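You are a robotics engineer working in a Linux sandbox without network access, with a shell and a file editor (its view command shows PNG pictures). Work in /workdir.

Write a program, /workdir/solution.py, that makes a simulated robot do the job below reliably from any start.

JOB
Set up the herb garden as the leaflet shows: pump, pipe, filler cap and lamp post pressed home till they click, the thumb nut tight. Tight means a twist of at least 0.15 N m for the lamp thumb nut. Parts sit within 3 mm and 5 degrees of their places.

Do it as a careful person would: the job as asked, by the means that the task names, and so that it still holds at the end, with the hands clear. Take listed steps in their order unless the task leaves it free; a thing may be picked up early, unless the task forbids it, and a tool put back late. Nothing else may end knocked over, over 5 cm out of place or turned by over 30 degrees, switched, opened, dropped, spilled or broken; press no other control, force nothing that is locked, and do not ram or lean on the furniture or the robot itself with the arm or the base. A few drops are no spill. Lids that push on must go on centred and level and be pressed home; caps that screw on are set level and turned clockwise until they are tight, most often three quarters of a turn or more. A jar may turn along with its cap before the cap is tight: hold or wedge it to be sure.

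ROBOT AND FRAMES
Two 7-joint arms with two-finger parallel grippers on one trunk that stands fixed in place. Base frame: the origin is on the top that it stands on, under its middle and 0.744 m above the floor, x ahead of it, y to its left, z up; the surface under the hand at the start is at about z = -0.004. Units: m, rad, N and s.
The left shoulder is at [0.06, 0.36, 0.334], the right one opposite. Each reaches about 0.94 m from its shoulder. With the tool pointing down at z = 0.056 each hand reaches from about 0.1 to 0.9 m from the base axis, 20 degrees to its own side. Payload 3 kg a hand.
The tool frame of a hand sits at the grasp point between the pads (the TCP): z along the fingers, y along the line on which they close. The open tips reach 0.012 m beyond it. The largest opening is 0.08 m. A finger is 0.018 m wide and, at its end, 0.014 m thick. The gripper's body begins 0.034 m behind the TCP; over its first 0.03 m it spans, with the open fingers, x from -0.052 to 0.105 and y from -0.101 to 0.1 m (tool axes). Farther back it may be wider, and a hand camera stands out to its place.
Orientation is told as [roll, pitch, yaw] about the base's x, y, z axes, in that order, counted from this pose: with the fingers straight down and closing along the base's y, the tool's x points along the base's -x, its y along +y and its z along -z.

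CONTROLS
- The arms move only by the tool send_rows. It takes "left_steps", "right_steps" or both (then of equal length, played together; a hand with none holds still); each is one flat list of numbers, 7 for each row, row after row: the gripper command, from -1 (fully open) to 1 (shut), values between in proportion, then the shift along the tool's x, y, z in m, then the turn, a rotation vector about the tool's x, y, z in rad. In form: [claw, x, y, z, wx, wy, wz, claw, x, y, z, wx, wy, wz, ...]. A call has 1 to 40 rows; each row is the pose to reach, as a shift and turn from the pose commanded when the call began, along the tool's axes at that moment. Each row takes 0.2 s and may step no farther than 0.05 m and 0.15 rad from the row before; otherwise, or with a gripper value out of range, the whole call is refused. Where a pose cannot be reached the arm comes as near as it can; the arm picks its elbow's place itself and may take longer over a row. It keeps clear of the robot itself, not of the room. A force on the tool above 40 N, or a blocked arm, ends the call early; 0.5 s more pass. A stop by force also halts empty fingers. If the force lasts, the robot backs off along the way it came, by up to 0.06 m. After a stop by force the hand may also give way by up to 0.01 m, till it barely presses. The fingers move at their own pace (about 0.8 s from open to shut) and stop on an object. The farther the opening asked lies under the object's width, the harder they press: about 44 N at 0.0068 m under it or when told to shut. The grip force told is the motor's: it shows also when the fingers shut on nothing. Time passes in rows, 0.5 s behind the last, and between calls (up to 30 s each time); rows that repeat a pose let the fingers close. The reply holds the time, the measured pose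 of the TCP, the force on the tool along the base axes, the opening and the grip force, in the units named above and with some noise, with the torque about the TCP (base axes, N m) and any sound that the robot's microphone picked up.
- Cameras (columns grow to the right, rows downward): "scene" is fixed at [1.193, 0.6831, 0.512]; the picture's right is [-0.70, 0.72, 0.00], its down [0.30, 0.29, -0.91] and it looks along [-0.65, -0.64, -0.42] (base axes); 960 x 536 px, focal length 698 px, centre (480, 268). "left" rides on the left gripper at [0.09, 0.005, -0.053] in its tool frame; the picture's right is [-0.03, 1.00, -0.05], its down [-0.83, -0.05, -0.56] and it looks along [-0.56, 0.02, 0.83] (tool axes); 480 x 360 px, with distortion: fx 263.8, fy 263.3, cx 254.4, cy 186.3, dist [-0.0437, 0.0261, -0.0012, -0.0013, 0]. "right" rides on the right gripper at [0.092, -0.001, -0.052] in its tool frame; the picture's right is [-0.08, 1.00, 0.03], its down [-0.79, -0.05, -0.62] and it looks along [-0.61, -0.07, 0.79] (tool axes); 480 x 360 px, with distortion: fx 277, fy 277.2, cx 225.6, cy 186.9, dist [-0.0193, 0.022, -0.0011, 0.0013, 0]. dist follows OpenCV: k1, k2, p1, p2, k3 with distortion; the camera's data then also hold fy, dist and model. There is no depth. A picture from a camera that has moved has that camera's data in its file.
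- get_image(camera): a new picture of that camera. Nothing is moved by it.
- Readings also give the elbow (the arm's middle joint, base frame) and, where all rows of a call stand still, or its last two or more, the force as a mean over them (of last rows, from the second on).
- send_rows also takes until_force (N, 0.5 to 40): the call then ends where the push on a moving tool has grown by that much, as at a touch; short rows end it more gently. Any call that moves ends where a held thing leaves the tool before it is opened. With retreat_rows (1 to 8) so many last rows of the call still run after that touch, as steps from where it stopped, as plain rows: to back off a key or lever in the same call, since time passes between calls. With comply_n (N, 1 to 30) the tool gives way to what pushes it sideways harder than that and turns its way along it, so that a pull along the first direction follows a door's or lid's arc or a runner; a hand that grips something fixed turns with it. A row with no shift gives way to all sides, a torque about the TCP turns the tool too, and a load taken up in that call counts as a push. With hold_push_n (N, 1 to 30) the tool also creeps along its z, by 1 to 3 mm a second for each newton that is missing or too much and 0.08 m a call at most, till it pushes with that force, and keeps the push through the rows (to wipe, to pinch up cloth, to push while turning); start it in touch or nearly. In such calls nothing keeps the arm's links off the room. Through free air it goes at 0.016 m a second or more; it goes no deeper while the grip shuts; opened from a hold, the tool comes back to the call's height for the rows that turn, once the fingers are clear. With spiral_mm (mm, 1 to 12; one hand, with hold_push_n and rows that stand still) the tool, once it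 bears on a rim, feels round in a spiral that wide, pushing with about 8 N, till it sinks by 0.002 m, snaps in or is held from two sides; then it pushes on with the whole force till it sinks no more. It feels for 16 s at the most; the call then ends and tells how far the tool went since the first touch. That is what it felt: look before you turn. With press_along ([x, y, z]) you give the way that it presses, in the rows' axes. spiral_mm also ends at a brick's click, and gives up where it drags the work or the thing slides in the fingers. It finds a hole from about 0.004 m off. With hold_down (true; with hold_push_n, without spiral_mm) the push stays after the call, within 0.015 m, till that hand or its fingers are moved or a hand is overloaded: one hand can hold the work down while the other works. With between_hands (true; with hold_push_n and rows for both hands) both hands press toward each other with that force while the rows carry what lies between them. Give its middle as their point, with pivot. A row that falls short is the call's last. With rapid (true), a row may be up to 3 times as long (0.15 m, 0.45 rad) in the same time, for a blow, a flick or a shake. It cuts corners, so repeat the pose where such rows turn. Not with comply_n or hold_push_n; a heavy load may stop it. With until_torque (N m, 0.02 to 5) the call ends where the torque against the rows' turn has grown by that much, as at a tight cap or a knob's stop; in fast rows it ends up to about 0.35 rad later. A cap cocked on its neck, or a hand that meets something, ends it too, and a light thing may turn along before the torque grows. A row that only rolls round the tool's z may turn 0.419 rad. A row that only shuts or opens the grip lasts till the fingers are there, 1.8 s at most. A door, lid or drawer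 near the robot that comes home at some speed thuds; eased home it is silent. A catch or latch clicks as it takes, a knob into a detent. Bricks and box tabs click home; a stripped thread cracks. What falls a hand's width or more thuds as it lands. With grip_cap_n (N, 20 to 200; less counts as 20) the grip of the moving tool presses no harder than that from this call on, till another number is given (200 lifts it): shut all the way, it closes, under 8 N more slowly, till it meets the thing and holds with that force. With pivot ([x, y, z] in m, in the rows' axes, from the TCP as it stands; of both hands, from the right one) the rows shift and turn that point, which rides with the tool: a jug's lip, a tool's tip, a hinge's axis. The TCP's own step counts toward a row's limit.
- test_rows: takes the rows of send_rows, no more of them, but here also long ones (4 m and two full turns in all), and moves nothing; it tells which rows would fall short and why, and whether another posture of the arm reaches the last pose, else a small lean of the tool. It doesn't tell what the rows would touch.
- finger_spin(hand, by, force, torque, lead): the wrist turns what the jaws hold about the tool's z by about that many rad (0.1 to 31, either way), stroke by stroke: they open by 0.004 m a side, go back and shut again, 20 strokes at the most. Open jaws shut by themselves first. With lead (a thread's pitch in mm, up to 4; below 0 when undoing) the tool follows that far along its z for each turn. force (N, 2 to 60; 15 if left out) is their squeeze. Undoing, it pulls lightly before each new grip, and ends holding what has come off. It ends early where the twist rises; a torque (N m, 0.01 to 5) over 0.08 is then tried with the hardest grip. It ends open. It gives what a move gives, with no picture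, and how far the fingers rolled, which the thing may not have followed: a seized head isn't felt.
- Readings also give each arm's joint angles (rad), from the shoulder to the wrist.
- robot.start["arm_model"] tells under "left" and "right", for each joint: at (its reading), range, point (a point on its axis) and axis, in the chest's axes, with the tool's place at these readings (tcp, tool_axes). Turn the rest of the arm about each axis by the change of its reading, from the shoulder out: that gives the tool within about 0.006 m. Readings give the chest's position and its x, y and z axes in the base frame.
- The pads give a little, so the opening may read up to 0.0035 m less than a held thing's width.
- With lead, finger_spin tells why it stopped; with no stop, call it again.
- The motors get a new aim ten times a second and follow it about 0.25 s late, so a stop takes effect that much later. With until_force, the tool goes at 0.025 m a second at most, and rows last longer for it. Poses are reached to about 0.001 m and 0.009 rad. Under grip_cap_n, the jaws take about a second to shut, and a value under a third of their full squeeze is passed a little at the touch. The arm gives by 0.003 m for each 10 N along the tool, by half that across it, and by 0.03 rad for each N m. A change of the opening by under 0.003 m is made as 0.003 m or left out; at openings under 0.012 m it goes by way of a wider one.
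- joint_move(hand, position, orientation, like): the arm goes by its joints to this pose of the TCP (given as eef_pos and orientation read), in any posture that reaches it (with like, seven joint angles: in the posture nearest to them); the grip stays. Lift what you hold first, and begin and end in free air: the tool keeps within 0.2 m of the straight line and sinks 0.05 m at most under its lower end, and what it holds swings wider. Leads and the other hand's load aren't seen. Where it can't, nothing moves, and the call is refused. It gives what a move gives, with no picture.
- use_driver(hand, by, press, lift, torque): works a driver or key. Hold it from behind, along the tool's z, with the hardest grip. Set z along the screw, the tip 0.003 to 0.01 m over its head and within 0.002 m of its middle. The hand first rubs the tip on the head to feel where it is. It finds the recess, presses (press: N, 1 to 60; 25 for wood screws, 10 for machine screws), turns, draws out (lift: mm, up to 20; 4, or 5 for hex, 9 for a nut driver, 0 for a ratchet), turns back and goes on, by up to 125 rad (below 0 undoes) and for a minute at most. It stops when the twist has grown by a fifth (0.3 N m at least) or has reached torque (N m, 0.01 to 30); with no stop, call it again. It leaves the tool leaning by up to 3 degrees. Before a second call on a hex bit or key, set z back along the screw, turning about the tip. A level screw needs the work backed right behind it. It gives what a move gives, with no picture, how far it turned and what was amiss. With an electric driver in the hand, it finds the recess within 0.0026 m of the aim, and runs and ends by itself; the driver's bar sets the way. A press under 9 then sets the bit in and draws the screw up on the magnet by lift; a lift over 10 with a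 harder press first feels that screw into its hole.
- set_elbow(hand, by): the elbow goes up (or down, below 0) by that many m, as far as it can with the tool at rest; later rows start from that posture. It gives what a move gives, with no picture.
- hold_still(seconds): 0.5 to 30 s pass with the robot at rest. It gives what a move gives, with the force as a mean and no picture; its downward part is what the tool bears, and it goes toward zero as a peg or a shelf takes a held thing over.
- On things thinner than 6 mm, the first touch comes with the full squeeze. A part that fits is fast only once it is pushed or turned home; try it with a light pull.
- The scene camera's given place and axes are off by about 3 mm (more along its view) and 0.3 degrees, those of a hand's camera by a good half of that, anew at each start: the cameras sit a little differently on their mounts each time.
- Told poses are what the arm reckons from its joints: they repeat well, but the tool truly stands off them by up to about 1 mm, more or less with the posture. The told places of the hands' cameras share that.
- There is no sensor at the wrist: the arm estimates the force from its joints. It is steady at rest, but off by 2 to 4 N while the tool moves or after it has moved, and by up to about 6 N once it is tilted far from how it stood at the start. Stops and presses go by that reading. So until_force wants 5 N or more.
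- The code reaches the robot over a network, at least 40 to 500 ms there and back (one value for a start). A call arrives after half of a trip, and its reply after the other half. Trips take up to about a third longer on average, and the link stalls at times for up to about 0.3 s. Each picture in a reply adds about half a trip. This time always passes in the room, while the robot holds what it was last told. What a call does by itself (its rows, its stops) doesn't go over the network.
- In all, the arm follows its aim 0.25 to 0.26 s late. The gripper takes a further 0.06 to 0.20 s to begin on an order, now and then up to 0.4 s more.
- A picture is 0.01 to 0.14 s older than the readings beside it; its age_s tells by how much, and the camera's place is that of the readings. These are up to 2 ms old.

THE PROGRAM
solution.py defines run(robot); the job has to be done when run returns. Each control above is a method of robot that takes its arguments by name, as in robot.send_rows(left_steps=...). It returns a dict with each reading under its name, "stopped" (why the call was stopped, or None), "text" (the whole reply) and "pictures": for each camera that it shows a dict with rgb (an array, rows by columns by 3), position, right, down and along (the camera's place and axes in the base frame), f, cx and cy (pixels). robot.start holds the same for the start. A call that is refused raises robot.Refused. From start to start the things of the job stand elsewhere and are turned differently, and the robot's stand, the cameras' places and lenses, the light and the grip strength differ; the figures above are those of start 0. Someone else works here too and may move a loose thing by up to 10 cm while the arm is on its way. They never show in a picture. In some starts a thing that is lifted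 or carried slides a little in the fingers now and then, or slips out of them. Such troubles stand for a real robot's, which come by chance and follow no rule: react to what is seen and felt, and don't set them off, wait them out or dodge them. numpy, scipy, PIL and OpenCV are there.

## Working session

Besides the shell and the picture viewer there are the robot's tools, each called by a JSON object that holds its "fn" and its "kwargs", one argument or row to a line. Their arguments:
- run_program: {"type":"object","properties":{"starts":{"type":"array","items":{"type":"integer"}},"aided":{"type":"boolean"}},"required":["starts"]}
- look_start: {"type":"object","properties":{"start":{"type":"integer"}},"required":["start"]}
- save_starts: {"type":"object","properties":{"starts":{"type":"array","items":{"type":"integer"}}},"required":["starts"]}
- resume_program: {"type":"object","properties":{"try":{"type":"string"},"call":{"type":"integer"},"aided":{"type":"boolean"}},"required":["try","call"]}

Start 0 reads:
clock: 0.0
left_eef_pos: [0.5368, 0.2946, 0.3045]
left_orientation: [0.0, 0.0, 0.002]
left_contact_force: [0.0, 0.0, 0.0]
left_torque: [0.0, 0.0, 0.0]
left_gripper_width: 0.08
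left_grip_force: 0.1
left_joint angles: [0.093, -0.166, 0.042, 2.334, 0.009, 0.974, 0.131]
left_elbow: [0.089, 0.3539, 0.6589]
right_eef_pos: [0.6042, -0.1949, 0.3574]
right_orientation: [-0.002, -0.002, 0.002]
right_contact_force: [0.0, 0.0, 0.0]
right_torque: [0.0, 0.0, 0.0]
right_gripper_width: 0.08
right_grip_force: 0.1
right_joint angles: [0.211, 0.044, 0.087, 1.95, -0.005, 1.147, 0.297]
right_elbow: [0.1517, -0.3332, 0.6459]
chest position: [-0.0002, 0.0, 0.334]
chest axes: [[1.0, -0.0004, 0.0], [0.0004, 1.0, 0.0], [0.0, 0.0, 1.0]]
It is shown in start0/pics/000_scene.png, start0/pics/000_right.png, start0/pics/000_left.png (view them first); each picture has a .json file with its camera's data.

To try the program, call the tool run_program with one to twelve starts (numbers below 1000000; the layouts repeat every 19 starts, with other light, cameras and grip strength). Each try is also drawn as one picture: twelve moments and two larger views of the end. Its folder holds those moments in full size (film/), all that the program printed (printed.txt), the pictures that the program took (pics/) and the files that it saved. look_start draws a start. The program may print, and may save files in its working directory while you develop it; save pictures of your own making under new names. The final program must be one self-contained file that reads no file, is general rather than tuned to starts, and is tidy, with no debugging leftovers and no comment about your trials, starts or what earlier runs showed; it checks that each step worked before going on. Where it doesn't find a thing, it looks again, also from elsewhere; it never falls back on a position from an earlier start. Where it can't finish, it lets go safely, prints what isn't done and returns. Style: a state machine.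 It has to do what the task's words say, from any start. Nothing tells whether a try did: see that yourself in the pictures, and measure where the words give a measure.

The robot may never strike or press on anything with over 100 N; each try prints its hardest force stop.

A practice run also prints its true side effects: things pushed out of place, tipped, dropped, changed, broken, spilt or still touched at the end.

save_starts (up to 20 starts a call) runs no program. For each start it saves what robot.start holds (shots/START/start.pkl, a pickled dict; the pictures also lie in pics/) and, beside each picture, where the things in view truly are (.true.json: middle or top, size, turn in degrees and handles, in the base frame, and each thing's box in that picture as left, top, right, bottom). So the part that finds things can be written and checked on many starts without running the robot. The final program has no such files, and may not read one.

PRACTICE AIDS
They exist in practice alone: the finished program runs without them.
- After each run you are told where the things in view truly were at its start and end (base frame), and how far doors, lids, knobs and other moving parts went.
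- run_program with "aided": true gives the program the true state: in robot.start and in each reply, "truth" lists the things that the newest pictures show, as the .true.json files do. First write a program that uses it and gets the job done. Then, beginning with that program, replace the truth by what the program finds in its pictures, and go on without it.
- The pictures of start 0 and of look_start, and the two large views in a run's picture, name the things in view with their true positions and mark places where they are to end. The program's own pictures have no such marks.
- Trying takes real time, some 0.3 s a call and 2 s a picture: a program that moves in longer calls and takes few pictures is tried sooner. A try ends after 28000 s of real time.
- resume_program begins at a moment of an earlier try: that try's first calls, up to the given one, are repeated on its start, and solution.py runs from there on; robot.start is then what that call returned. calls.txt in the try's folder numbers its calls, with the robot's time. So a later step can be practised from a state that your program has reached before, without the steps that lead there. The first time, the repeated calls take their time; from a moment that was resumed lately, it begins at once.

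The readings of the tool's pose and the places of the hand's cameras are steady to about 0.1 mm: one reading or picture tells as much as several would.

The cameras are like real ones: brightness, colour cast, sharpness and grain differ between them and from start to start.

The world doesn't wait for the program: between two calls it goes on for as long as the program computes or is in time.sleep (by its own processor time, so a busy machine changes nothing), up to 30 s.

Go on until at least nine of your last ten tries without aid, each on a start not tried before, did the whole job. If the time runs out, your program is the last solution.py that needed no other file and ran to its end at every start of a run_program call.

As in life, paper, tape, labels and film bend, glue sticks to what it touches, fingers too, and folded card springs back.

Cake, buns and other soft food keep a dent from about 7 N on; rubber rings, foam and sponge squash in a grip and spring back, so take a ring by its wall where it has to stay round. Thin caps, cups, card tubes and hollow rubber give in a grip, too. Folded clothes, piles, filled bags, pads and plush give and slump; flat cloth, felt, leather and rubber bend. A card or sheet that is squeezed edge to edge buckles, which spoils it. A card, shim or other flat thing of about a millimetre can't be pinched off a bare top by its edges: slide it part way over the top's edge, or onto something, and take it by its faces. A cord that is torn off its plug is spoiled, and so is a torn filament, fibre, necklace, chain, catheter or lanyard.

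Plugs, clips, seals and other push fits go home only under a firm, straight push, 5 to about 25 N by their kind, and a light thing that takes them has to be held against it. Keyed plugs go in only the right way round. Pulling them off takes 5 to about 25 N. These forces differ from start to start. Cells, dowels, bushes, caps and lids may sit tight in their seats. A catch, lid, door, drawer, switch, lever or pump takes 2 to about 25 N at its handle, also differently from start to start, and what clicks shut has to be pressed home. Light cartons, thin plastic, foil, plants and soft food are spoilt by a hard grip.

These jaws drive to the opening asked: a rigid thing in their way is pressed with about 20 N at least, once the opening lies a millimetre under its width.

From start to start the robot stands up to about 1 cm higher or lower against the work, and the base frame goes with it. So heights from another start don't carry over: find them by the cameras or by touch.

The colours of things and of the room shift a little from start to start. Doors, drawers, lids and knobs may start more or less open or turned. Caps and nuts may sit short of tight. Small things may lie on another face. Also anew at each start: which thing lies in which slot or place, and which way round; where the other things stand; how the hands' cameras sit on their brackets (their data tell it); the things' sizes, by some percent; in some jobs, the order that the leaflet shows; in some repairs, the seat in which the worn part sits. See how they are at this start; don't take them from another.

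```bash
cd /workdir; ls -laR . | head -50; cat start0/pics/*.json; nproc; python3 -c "import cv2, scipy, numpy; print(cv2.__version__, scipy.__version__, numpy.__version__)"
```

```text
.:
total 16
drwxr-xr-x  4 agent agent 4096 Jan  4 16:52 .
drwxr-xr-x 22 root  root  4096 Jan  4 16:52 ..
drwxr-xr-x  2 agent agent 4096 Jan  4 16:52 pics
drwxr-xr-x  3 agent agent 4096 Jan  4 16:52 start0

./pics:
total 8
drwxr-xr-x 2 agent agent 4096 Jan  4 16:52 .
drwxr-xr-x 4 agent agent 4096 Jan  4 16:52 ..

./start0:
total 12
drwxr-xr-x 3 agent agent 4096 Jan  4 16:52 .
drwxr-xr-x 4 agent agent 4096 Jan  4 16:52 ..
drwxr-xr-x 2 agent agent 4096 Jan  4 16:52 pics

./start0/pics:
total 1380
drwxr-xr-x 2 agent agent   4096 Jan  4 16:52 .
drwxr-xr-x 3 agent agent   4096 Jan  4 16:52 ..
-rw-r--r-- 1 agent agent    274 Jan  1  1970 000_left.json
-rw-r--r-- 1 agent agent 277487 Jan  1  1970 000_left.png
-rw-r--r-- 1 agent agent    279 Jan  1  1970 000_right.json
-rw-r--r-- 1 agent agent 236785 Jan  1  1970 000_right.png
-rw-r--r-- 1 agent agent    194 Jan  1  1970 000_scene.json
-rw-r--r-- 1 agent agent 874796 Jan  1  1970 000_scene.png
{"position": [0.4471, 0.2999, 0.3569], "right": [0.0265, 0.9985, 0.048], "down": [0.826, -0.049, 0.5616], "along": [0.5631, 0.0248, -0.826], "f": 263.8, "cx": 254.4, "cy": 186.3, "fy": 263.3, "dist": [-0.0437, 0.0261, -0.0012, -0.0013, 0], "model": "radial", "age_s": 0.128}{"position": [0.5125, -0.1963, 0.4086], "right": [0.0782, 0.9965, -0.0291], "down": [0.7849, -0.0436, 0.6181], "along": [0.6147, -0.0712, -0.7855], "f": 277.0, "cx": 225.6, "cy": 186.9, "fy": 277.2, "dist": [-0.0193, 0.022, -0.0011, 0.0013, 0], "model": "radial", "age_s": 0.113}{"position": [1.193, 0.6831, 0.512], "right": [-0.698, 0.7161, 0.0], "down": [0.2973, 0.2898, -0.9097], "along":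 [-0.6515, -0.635, -0.4152], "f": 698.2, "cx": 480.0, "cy": 268.0, "age_s": 0.122}2
4.12.0 1.16.1 2.3.5
```

View /workdir/start0/pics/000_scene.png

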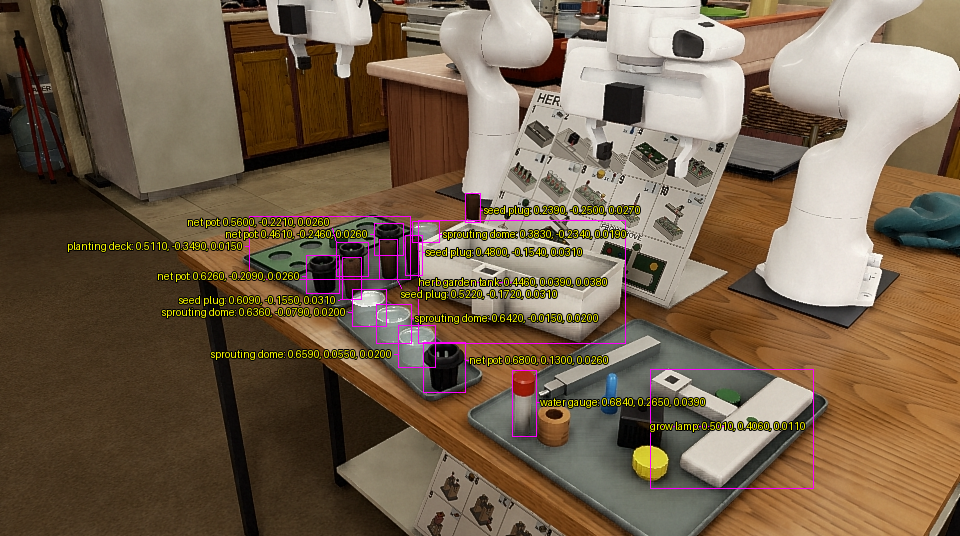

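View /workdir/start0/pics/000_right.png

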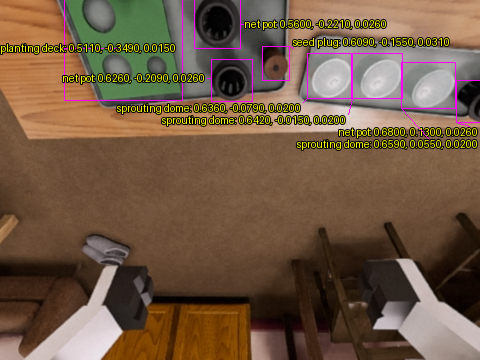

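View /workdir/start0/pics/000_left.png

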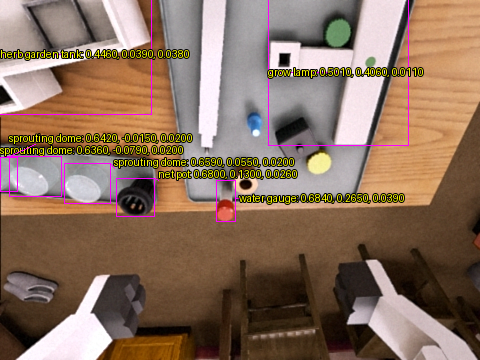

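{"fn": "save_starts", "kwargs": {
  "starts": [0,1,2,3,4,5,6,7,8,9,10,11,12,13,14,15,16,17,18,19]
}}

```text
shots/0: start.pkl, pics/000_scene.true.json, pics/000_right.true.json, pics/000_left.true.json
shots/1: start.pkl, pics/000_scene.true.json, pics/000_right.true.json, pics/000_left.true.json
shots/2: start.pkl, pics/000_scene.true.json, pics/000_right.true.json, pics/000_left.true.json
shots/3: start.pkl, pics/000_scene.true.json, pics/000_right.true.json, pics/000_left.true.json
shots/4: start.pkl, pics/000_scene.true.json, pics/000_right.true.json, pics/000_left.true.json
shots/5: start.pkl, pics/000_scene.true.json, pics/000_right.true.json, pics/000_left.true.json
shots/6: start.pkl, pics/000_scene.true.json, pics/000_right.true.json, pics/000_left.true.json
shots/7: start.pkl, pics/000_scene.true.json, pics/000_right.true.json, pics/000_left.true.json
shots/8: start.pkl, pics/000_scene.true.json, pics/000_right.true.json, pics/000_left.true.json
shots/9: start.pkl, pics/000_scene.true.json, pics/000_right.true.json, pics/000_left.true.json
shots/10: start.pkl, pics/000_scene.true.json, pics/000_right.true.json, pics/000_left.true.json
shots/11: start.pkl, pics/000_scene.true.json, pics/000_right.true.json, pics/000_left.true.json
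shots/12: start.pkl, pics/000_scene.true.json, pics/000_right.true.json, pics/000_left.true.json
shots/13: start.pkl, pics/000_scene.true.json, pics/000_right.true.json, pics/000_left.true.json
shots/14: start.pkl, pics/000_scene.true.json, pics/000_right.true.json, pics/000_left.true.json
shots/15: start.pkl, pics/000_scene.true.json, pics/000_right.true.json, pics/000_left.true.json
shots/16: start.pkl, pics/000_scene.true.json, pics/000_right.true.json, pics/000_left.true.json
shots/17: start.pkl, pics/000_scene.true.json, pics/000_right.true.json, pics/000_left.true.json
shots/18: start.pkl, pics/000_scene.true.json, pics/000_right.true.json, pics/000_left.true.json
shots/19: start.pkl, pics/000_scene.true.json, pics/000_right.true.json, pics/000_left.true.json
```

```bash
cd /workdir; ls -la shots/0 shots/0/pics; cat shots/0/pics/000_scene.true.json; echo; cat shots/0/pics/000_left.true.json; python3 -c "
import pickle
d=pickle.load(open('shots/0/start.pkl','rb'))
for k,v in d.items():
    if k!='pictures': print(k,v)
print({k:{a:(b.shape if a=='rgb' else b) for a,b in v.items()} for k,v in d['pictures'].items()})
"
```

```text
shots/0:
total 2540
drwxr-xr-x  3 agent agent    4096 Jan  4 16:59 .
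drwxr-xr-x 22 agent agent    4096 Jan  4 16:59 ..
drwxr-xr-x  2 agent agent    4096 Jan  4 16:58 pics
-rw-r--r--  1 agent agent 2585375 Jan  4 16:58 start.pkl

shots/0/pics:
total 1364
drwxr-xr-x 2 agent agent   4096 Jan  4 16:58 .
drwxr-xr-x 3 agent agent   4096 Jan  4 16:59 ..
-rw-r--r-- 1 agent agent    274 Jan  1  1970 000_left.json
-rw-r--r-- 1 agent agent 278364 Jan  1  1970 000_left.png
-rw-r--r-- 1 agent agent   2644 Jan  1  1970 000_left.true.json
-rw-r--r-- 1 agent agent    279 Jan  1  1970 000_right.json
-rw-r--r-- 1 agent agent 229135 Jan  1  1970 000_right.png
-rw-r--r-- 1 agent agent   2670 Jan  1  1970 000_right.true.json
-rw-r--r-- 1 agent agent    194 Jan  1  1970 000_scene.json
-rw-r--r-- 1 agent agent 853953 Jan  1  1970 000_scene.png
-rw-r--r-- 1 agent agent   2915 Jan  1  1970 000_scene.true.json
{"time_s": 0.0, "things": [{"name": "herb garden tank", "centre": [0.446, 0.039, 0.038], "size": [0.294, 0.166, 0.084], "yaw": -81.0, "tilt": 0, "foot_top_z": [-0.004, 0.08], "box": [418, 220, 625, 343]}, {"name": "planting deck", "centre": [0.511, -0.349, 0.015], "size": [0.279, 0.119, 0.03], "yaw": 2.0, "tilt": 0, "foot_top_z": [0.0, 0.03], "box": [249, 216, 410, 279]}, {"name": "net pot", "centre": [0.626, -0.209, 0.026], "size": [0.052, 0.05, 0.052], "yaw": -99.0, "tilt": 0, "foot_top_z": [0.0, 0.052], "box": [306, 255, 339, 293]}, {"name": "seed plug", "centre": [0.609, -0.155, 0.031], "corners": [[0.616, -0.169, 0.062], [0.625, -0.158, 0.062], [0.602, -0.14, 0.062], [0.593, -0.152, 0.062]], "top_z": 0.062, "box": [342, 257, 361, 299]}, {"name": "sprouting dome", "centre": [0.636, -0.079, 0.02], "size": [0.049, 0.049, 0.039], "yaw": 59.0, "tilt": 0, "foot_top_z": [0.0, 0.039], "box": [352, 289, 386, 326]}, {"name": "net pot", "centre": [0.461, -0.246, 0.026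], "size": [0.052, 0.05, 0.052], "yaw": -8.0, "tilt": 0, "foot_top_z": [0.0, 0.052], "box": [374, 223, 403, 255]}, {"name": "seed plug", "centre": [0.522, -0.172, 0.031], "corners": [[0.523, -0.188, 0.062], [0.535, -0.162, 0.062], [0.521, -0.155, 0.062], [0.509, -0.181, 0.062]], "top_z": 0.062, "box": [379, 239, 397, 279]}, {"name": "sprouting dome", "centre": [0.383, -0.234, 0.019], "size": [0.049, 0.049, 0.039], "yaw": 83.0, "tilt": 0, "foot_top_z": [0.0, 0.039], "box": [412, 221, 439, 242]}, {"name": "net pot", "centre": [0.56, -0.221, 0.026], "size": [0.052, 0.05, 0.052], "yaw": 150.0, "tilt": 0, "foot_top_z": [0.0, 0.052], "box": [336, 242, 368, 276]}, {"name": "seed plug", "centre": [0.48, -0.154, 0.031], "corners": [[0.482, -0.171, 0.062], [0.492, -0.144, 0.062], [0.479, -0.139, 0.062], [0.468, -0.165, 0.062]], "top_z": 0.062, "box": [405, 235, 422, 275]}, {"name": "sprouting dome", "centre": [0.642, -0.015, 0.02], "size": [0.049, 0.049, 0.039], "yaw": 128.0, "tilt": 0, "foot_top_z": [0.0, 0.039], "box": [376, 304, 411, 343]}, {"name": "net pot", "centre": [0.68, 0.13, 0.026], "size": [0.052, 0.05, 0.052], "yaw": -18.0, "tilt": 0, "foot_top_z": [0.0, 0.052], "box": [423, 342, 465, 392]}, {"name": "seed plug", "centre": [0.239, -0.25, 0.027], "corners": [[0.245, -0.265, 0.058], [0.255, -0.254, 0.058], [0.233, -0.235, 0.058], [0.224, -0.246, 0.058]], "top_z": 0.058, "box": [465, 193, 480, 222]}, {"name": "sprouting dome", "centre": [0.659, 0.055, 0.02], "size": [0.049, 0.049, 0.039], "yaw": -171.0, "tilt": 0, "foot_top_z": [0.0, 0.039], "box": [398, 325, 435, 367]}, {"name": "water gauge", "centre": [0.684, 0.265, 0.039], "size": [0.026, 0.026, 0.078], "yaw": -168.0, "tilt": 0, "foot_top_z": [0.0, 0.078], "box": [512, 370, 536, 436]}, {"name": "grow lamp", "centre":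 [0.501, 0.406, 0.011], "size": [0.224, 0.148, 0.022], "yaw": 177.0, "tilt": 0, "foot_top_z": [0.0, 0.023], "box": [650, 369, 813, 488]}]}
{"time_s": 0.0, "things": [{"name": "herb garden tank", "centre": [0.446, 0.039, 0.038], "size": [0.294, 0.166, 0.084], "yaw": -81.0, "tilt": 0, "foot_top_z": [-0.004, 0.08], "box": [-3, -6, 151, 114]}, {"name": "planting deck", "centre": [0.511, -0.349, 0.015], "size": [0.279, 0.119, 0.03], "yaw": 2.0, "tilt": 0, "foot_top_z": [0.0, 0.03]}, {"name": "net pot", "centre": [0.626, -0.209, 0.026], "size": [0.052, 0.05, 0.052], "yaw": -99.0, "tilt": 0, "foot_top_z": [0.0, 0.052]}, {"name": "seed plug", "centre": [0.609, -0.155, 0.031], "corners": [[0.616, -0.169, 0.062], [0.625, -0.158, 0.062], [0.602, -0.14, 0.062], [0.593, -0.152, 0.062]], "top_z": 0.062}, {"name": "sprouting dome", "centre": [0.636, -0.079, 0.02], "size": [0.049, 0.049, 0.039], "yaw": 59.0, "tilt": 0, "foot_top_z": [0.0, 0.039], "box": [0, 157, 17, 191]}, {"name": "net pot", "centre": [0.461, -0.246, 0.026], "size": [0.052, 0.05, 0.052], "yaw": -8.0, "tilt": 0, "foot_top_z": [0.0, 0.052]}, {"name": "seed plug", "centre": [0.522, -0.172, 0.031], "corners": [[0.523, -0.188, 0.062], [0.535, -0.162, 0.062], [0.521, -0.155, 0.062], [0.509, -0.181, 0.062]], "top_z": 0.062}, {"name": "sprouting dome", "centre": [0.383, -0.234, 0.019], "size": [0.049, 0.049, 0.039], "yaw": 83.0, "tilt": 0, "foot_top_z": [0.0, 0.039]}, {"name": "net pot", "centre": [0.56, -0.221, 0.026], "size": [0.052, 0.05, 0.052], "yaw": 150.0, "tilt": 0, "foot_top_z": [0.0, 0.052]}, {"name": "seed plug", "centre": [0.48, -0.154, 0.031], "corners": [[0.482, -0.171, 0.062], [0.492, -0.144, 0.062], [0.479, -0.139, 0.062], [0.468, -0.165, 0.062]], "top_z": 0.062}, {"name": "sprouting dome", "centre": [0.642, -0.015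, 0.02], "size": [0.049, 0.049, 0.039], "yaw": 128.0, "tilt": 0, "foot_top_z": [0.0, 0.039], "box": [9, 156, 61, 196]}, {"name": "net pot", "centre": [0.68, 0.13, 0.026], "size": [0.052, 0.05, 0.052], "yaw": -18.0, "tilt": 0, "foot_top_z": [0.0, 0.052], "box": [116, 178, 154, 216]}, {"name": "seed plug", "centre": [0.239, -0.25, 0.027], "corners": [[0.245, -0.265, 0.058], [0.255, -0.254, 0.058], [0.233, -0.235, 0.058], [0.224, -0.246, 0.058]], "top_z": 0.058}, {"name": "sprouting dome", "centre": [0.659, 0.055, 0.02], "size": [0.049, 0.049, 0.039], "yaw": -171.0, "tilt": 0, "foot_top_z": [0.0, 0.039], "box": [64, 163, 110, 203]}, {"name": "water gauge", "centre": [0.684, 0.265, 0.039], "size": [0.026, 0.026, 0.078], "yaw": -168.0, "tilt": 0, "foot_top_z": [0.0, 0.078], "box": [216, 180, 235, 221]}, {"name": "grow lamp", "centre": [0.501, 0.406, 0.011], "size": [0.224, 0.148, 0.022], "yaw": 177.0, "tilt": 0, "foot_top_z": [0.0, 0.023], "box": [268, -3, 408, 145]}]}stopped None
text clock: 0.0
left_eef_pos: [0.5368, 0.2946, 0.3045]
left_orientation: [0.0, 0.0, 0.002]
left_contact_force: [0.0, 0.0, 0.0]
left_torque: [0.0, 0.0, 0.0]
left_gripper_width: 0.08
left_grip_force: 0.1
left_joint angles: [0.093, -0.166, 0.042, 2.334, 0.009, 0.974, 0.131]
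left_elbow: [0.089, 0.3539, 0.6589]
right_eef_pos: [0.6042, -0.1949, 0.3574]
right_orientation: [-0.002, -0.002, 0.002]
right_contact_force: [0.0, 0.0, 0.0]
right_torque: [0.0, 0.0, 0.0]
right_gripper_width: 0.08
right_grip_force: 0.1
right_joint angles: [0.211, 0.044, 0.087, 1.95, -0.005, 1.147, 0.297]
right_elbow: [0.1517, -0.3332, 0.6459]
chest position: [-0.0002, 0.0, 0.334]
chest axes: [[1.0, -0.0004, 0.0], [0.0004, 1.0, 0.0], [0.0, 0.0, 1.0]]
clock 0.0
left_eef_pos [0.5368, 0.2946, 0.3045]
left_orientation [0.0, 0.0, 0.002]
left_contact_force [0.0, 0.0, 0.0]
left_torque [0.0, 0.0, 0.0]
left_gripper_width 0.08
left_grip_force 0.1
left_joint angles [0.093, -0.166, 0.042, 2.334, 0.009, 0.974, 0.131]
left_elbow [0.089, 0.3539, 0.6589]
right_eef_pos [0.6042, -0.1949, 0.3574]
right_orientation [-0.002, -0.002, 0.002]
right_contact_force [0.0, 0.0, 0.0]
right_torque [0.0, 0.0, 0.0]
right_gripper_width 0.08
right_grip_force 0.1
right_joint angles [0.211, 0.044, 0.087, 1.95, -0.005, 1.147, 0.297]
right_elbow [0.1517, -0.3332, 0.6459]
chest position [-0.0002, 0.0, 0.334]
chest axes [[1.0, -0.0004, 0.0], [0.0004, 1.0, 0.0], [0.0, 0.0, 1.0]]
arm_model {'left': {'at': [0.0932, -0.16598, 0.04189, 2.33368, 0.00838, 0.97354, 0.13177], 'range': [[-2.86234, 2.86234], [-1.72788, 1.72788], [-2.86234, 2.86234], [0.10472, 3.03687], [-2.86234, 2.86234], [-0.57596, 3.12414], [-3.64774, 2.07694]], 'point': [[0.06, 0.36, 0.0], [0.06, 0.36, 0.0], [0.008, 0.3649, 0.3117], [0.0886, 0.3539, 0.3253], [0.4494, 0.3061, 0.1777], [0.4494, 0.3061, 0.1777], [0.5367, 0.2947, 0.0707]], 'axis': [[0.0, 0.0, -1.0], [0.093, 0.9957, 0.0], [0.1645, -0.0154, -0.9863], [0.134, 0.991, 0.0069], [-0.8201, 0.107, 0.5622], [0.1294, 0.9916, 0.0], [-0.0002, 0.0001, 1.0]], 'slides': [False, False, False, False, False,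 False, False], 'tcp': [0.5367, 0.2947, -0.0293], 'tool_axes': [[-1.0, -0.002, -0.0002], [-0.002, 1.0, -0.0001], [0.0002, -0.0001, -1.0]]}, 'right': {'at': [0.21031, 0.04398, 0.08674, 1.94883, -0.00593, 1.14703, 0.29758], 'range': [[-2.86234, 2.86234], [-1.72788, 1.72788], [-2.86234, 2.86234], [0.10472, 3.03687], [-2.86234, 2.86234], [-0.57596, 3.12414], [-3.64774, 2.07694]], 'point': [[0.06, -0.36, 0.0], [0.06, -0.36, 0.0], [0.0736, -0.3571, 0.3157], [0.1524, -0.333, 0.3121], [0.5196, -0.2203, 0.2301], [0.5196, -0.2203, 0.2301], [0.6039, -0.1944, 0.1233]], 'axis': [[0.0, 0.0, 1.0], [-0.2088, 0.978, 0.0], [0.043, 0.0092, 0.999], [-0.2926, 0.9562, 0.0038], [0.8719, 0.2684, -0.4095], [-0.2949, 0.9555, -0.0016], [0.0022, -0.001, -1.0]], 'slides': [False, False, False, False, False, False, False], 'tcp': [0.6042, -0.1945, 0.0233], 'tool_axes': [[-1.0, -0.0019, -0.0022], [-0.0019, 1.0, -0.001], [0.0022, -0.001, -1.0]]}}
{'scene': {'position': array([1.193 , 0.6831, 0.512 ]), 'right': array([-0.698 ,  0.7161,  0.    ]), 'down': array([ 0.2973,  0.2898, -0.9097]), 'along': array([-0.6515, -0.635 , -0.4152]), 'f': 698.2, 'cx': 480.0, 'cy': 268.0, 'age_s': 0.122, 'rgb': (536, 960, 3)}, 'right': {'position': array([ 0.5125, -0.1963,  0.4086]), 'right': array([ 0.0782,  0.9965, -0.0291]), 'down': array([ 0.7849, -0.0436,  0.6181]), 'along': array([ 0.6147, -0.0712, -0.7855]), 'f': 277.0, 'cx': 225.6, 'cy': 186.9, 'fy': 277.2, 'dist': array([-0.0193,  0.022 , -0.0011,  0.0013,  0.    ]), 'model': 'radial', 'age_s': 0.113, 'rgb': (360, 480, 3)}, 'left': {'position': array([0.4471, 0.2999, 0.3569]), 'right': array([0.0265, 0.9985, 0.048 ]), 'down': array([ 0.826 , -0.049 ,  0.5616]), 'along': array([ 0.5631,  0.0248, -0.826 ]), 'f': 263.8, 'cx': 254.4, 'cy': 186.3, 'fy': 263.3, 'dist':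 array([-0.0437,  0.0261, -0.0012, -0.0013,  0.    ]), 'model': 'radial', 'age_s': 0.128, 'rgb': (360, 480, 3)}}
```

View /workdir/shots/0/pics/000_scene.png

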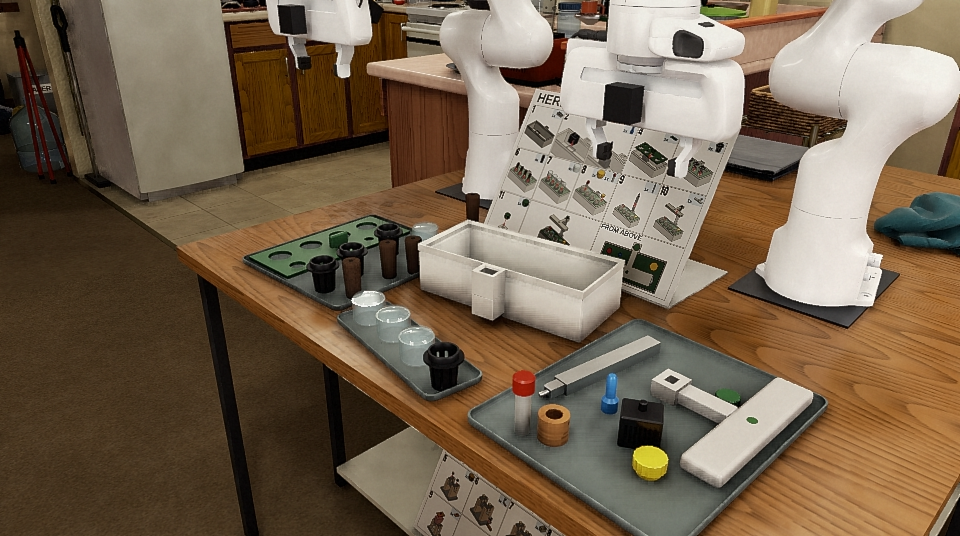

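```bash
cd /workdir; mkdir -p tmp; python3 -c "
from PIL import Image
for k in range(5):
    W=Image.new('RGB',(1920,1072))
    for i in range(4):
        W.paste(Image.open(f'shots/{k*4+i}/pics/000_scene.png'),((i%2)*960,(i//2)*536))
    W.save(f'tmp/m{k}.png')
"
```

```text
(no output)
```

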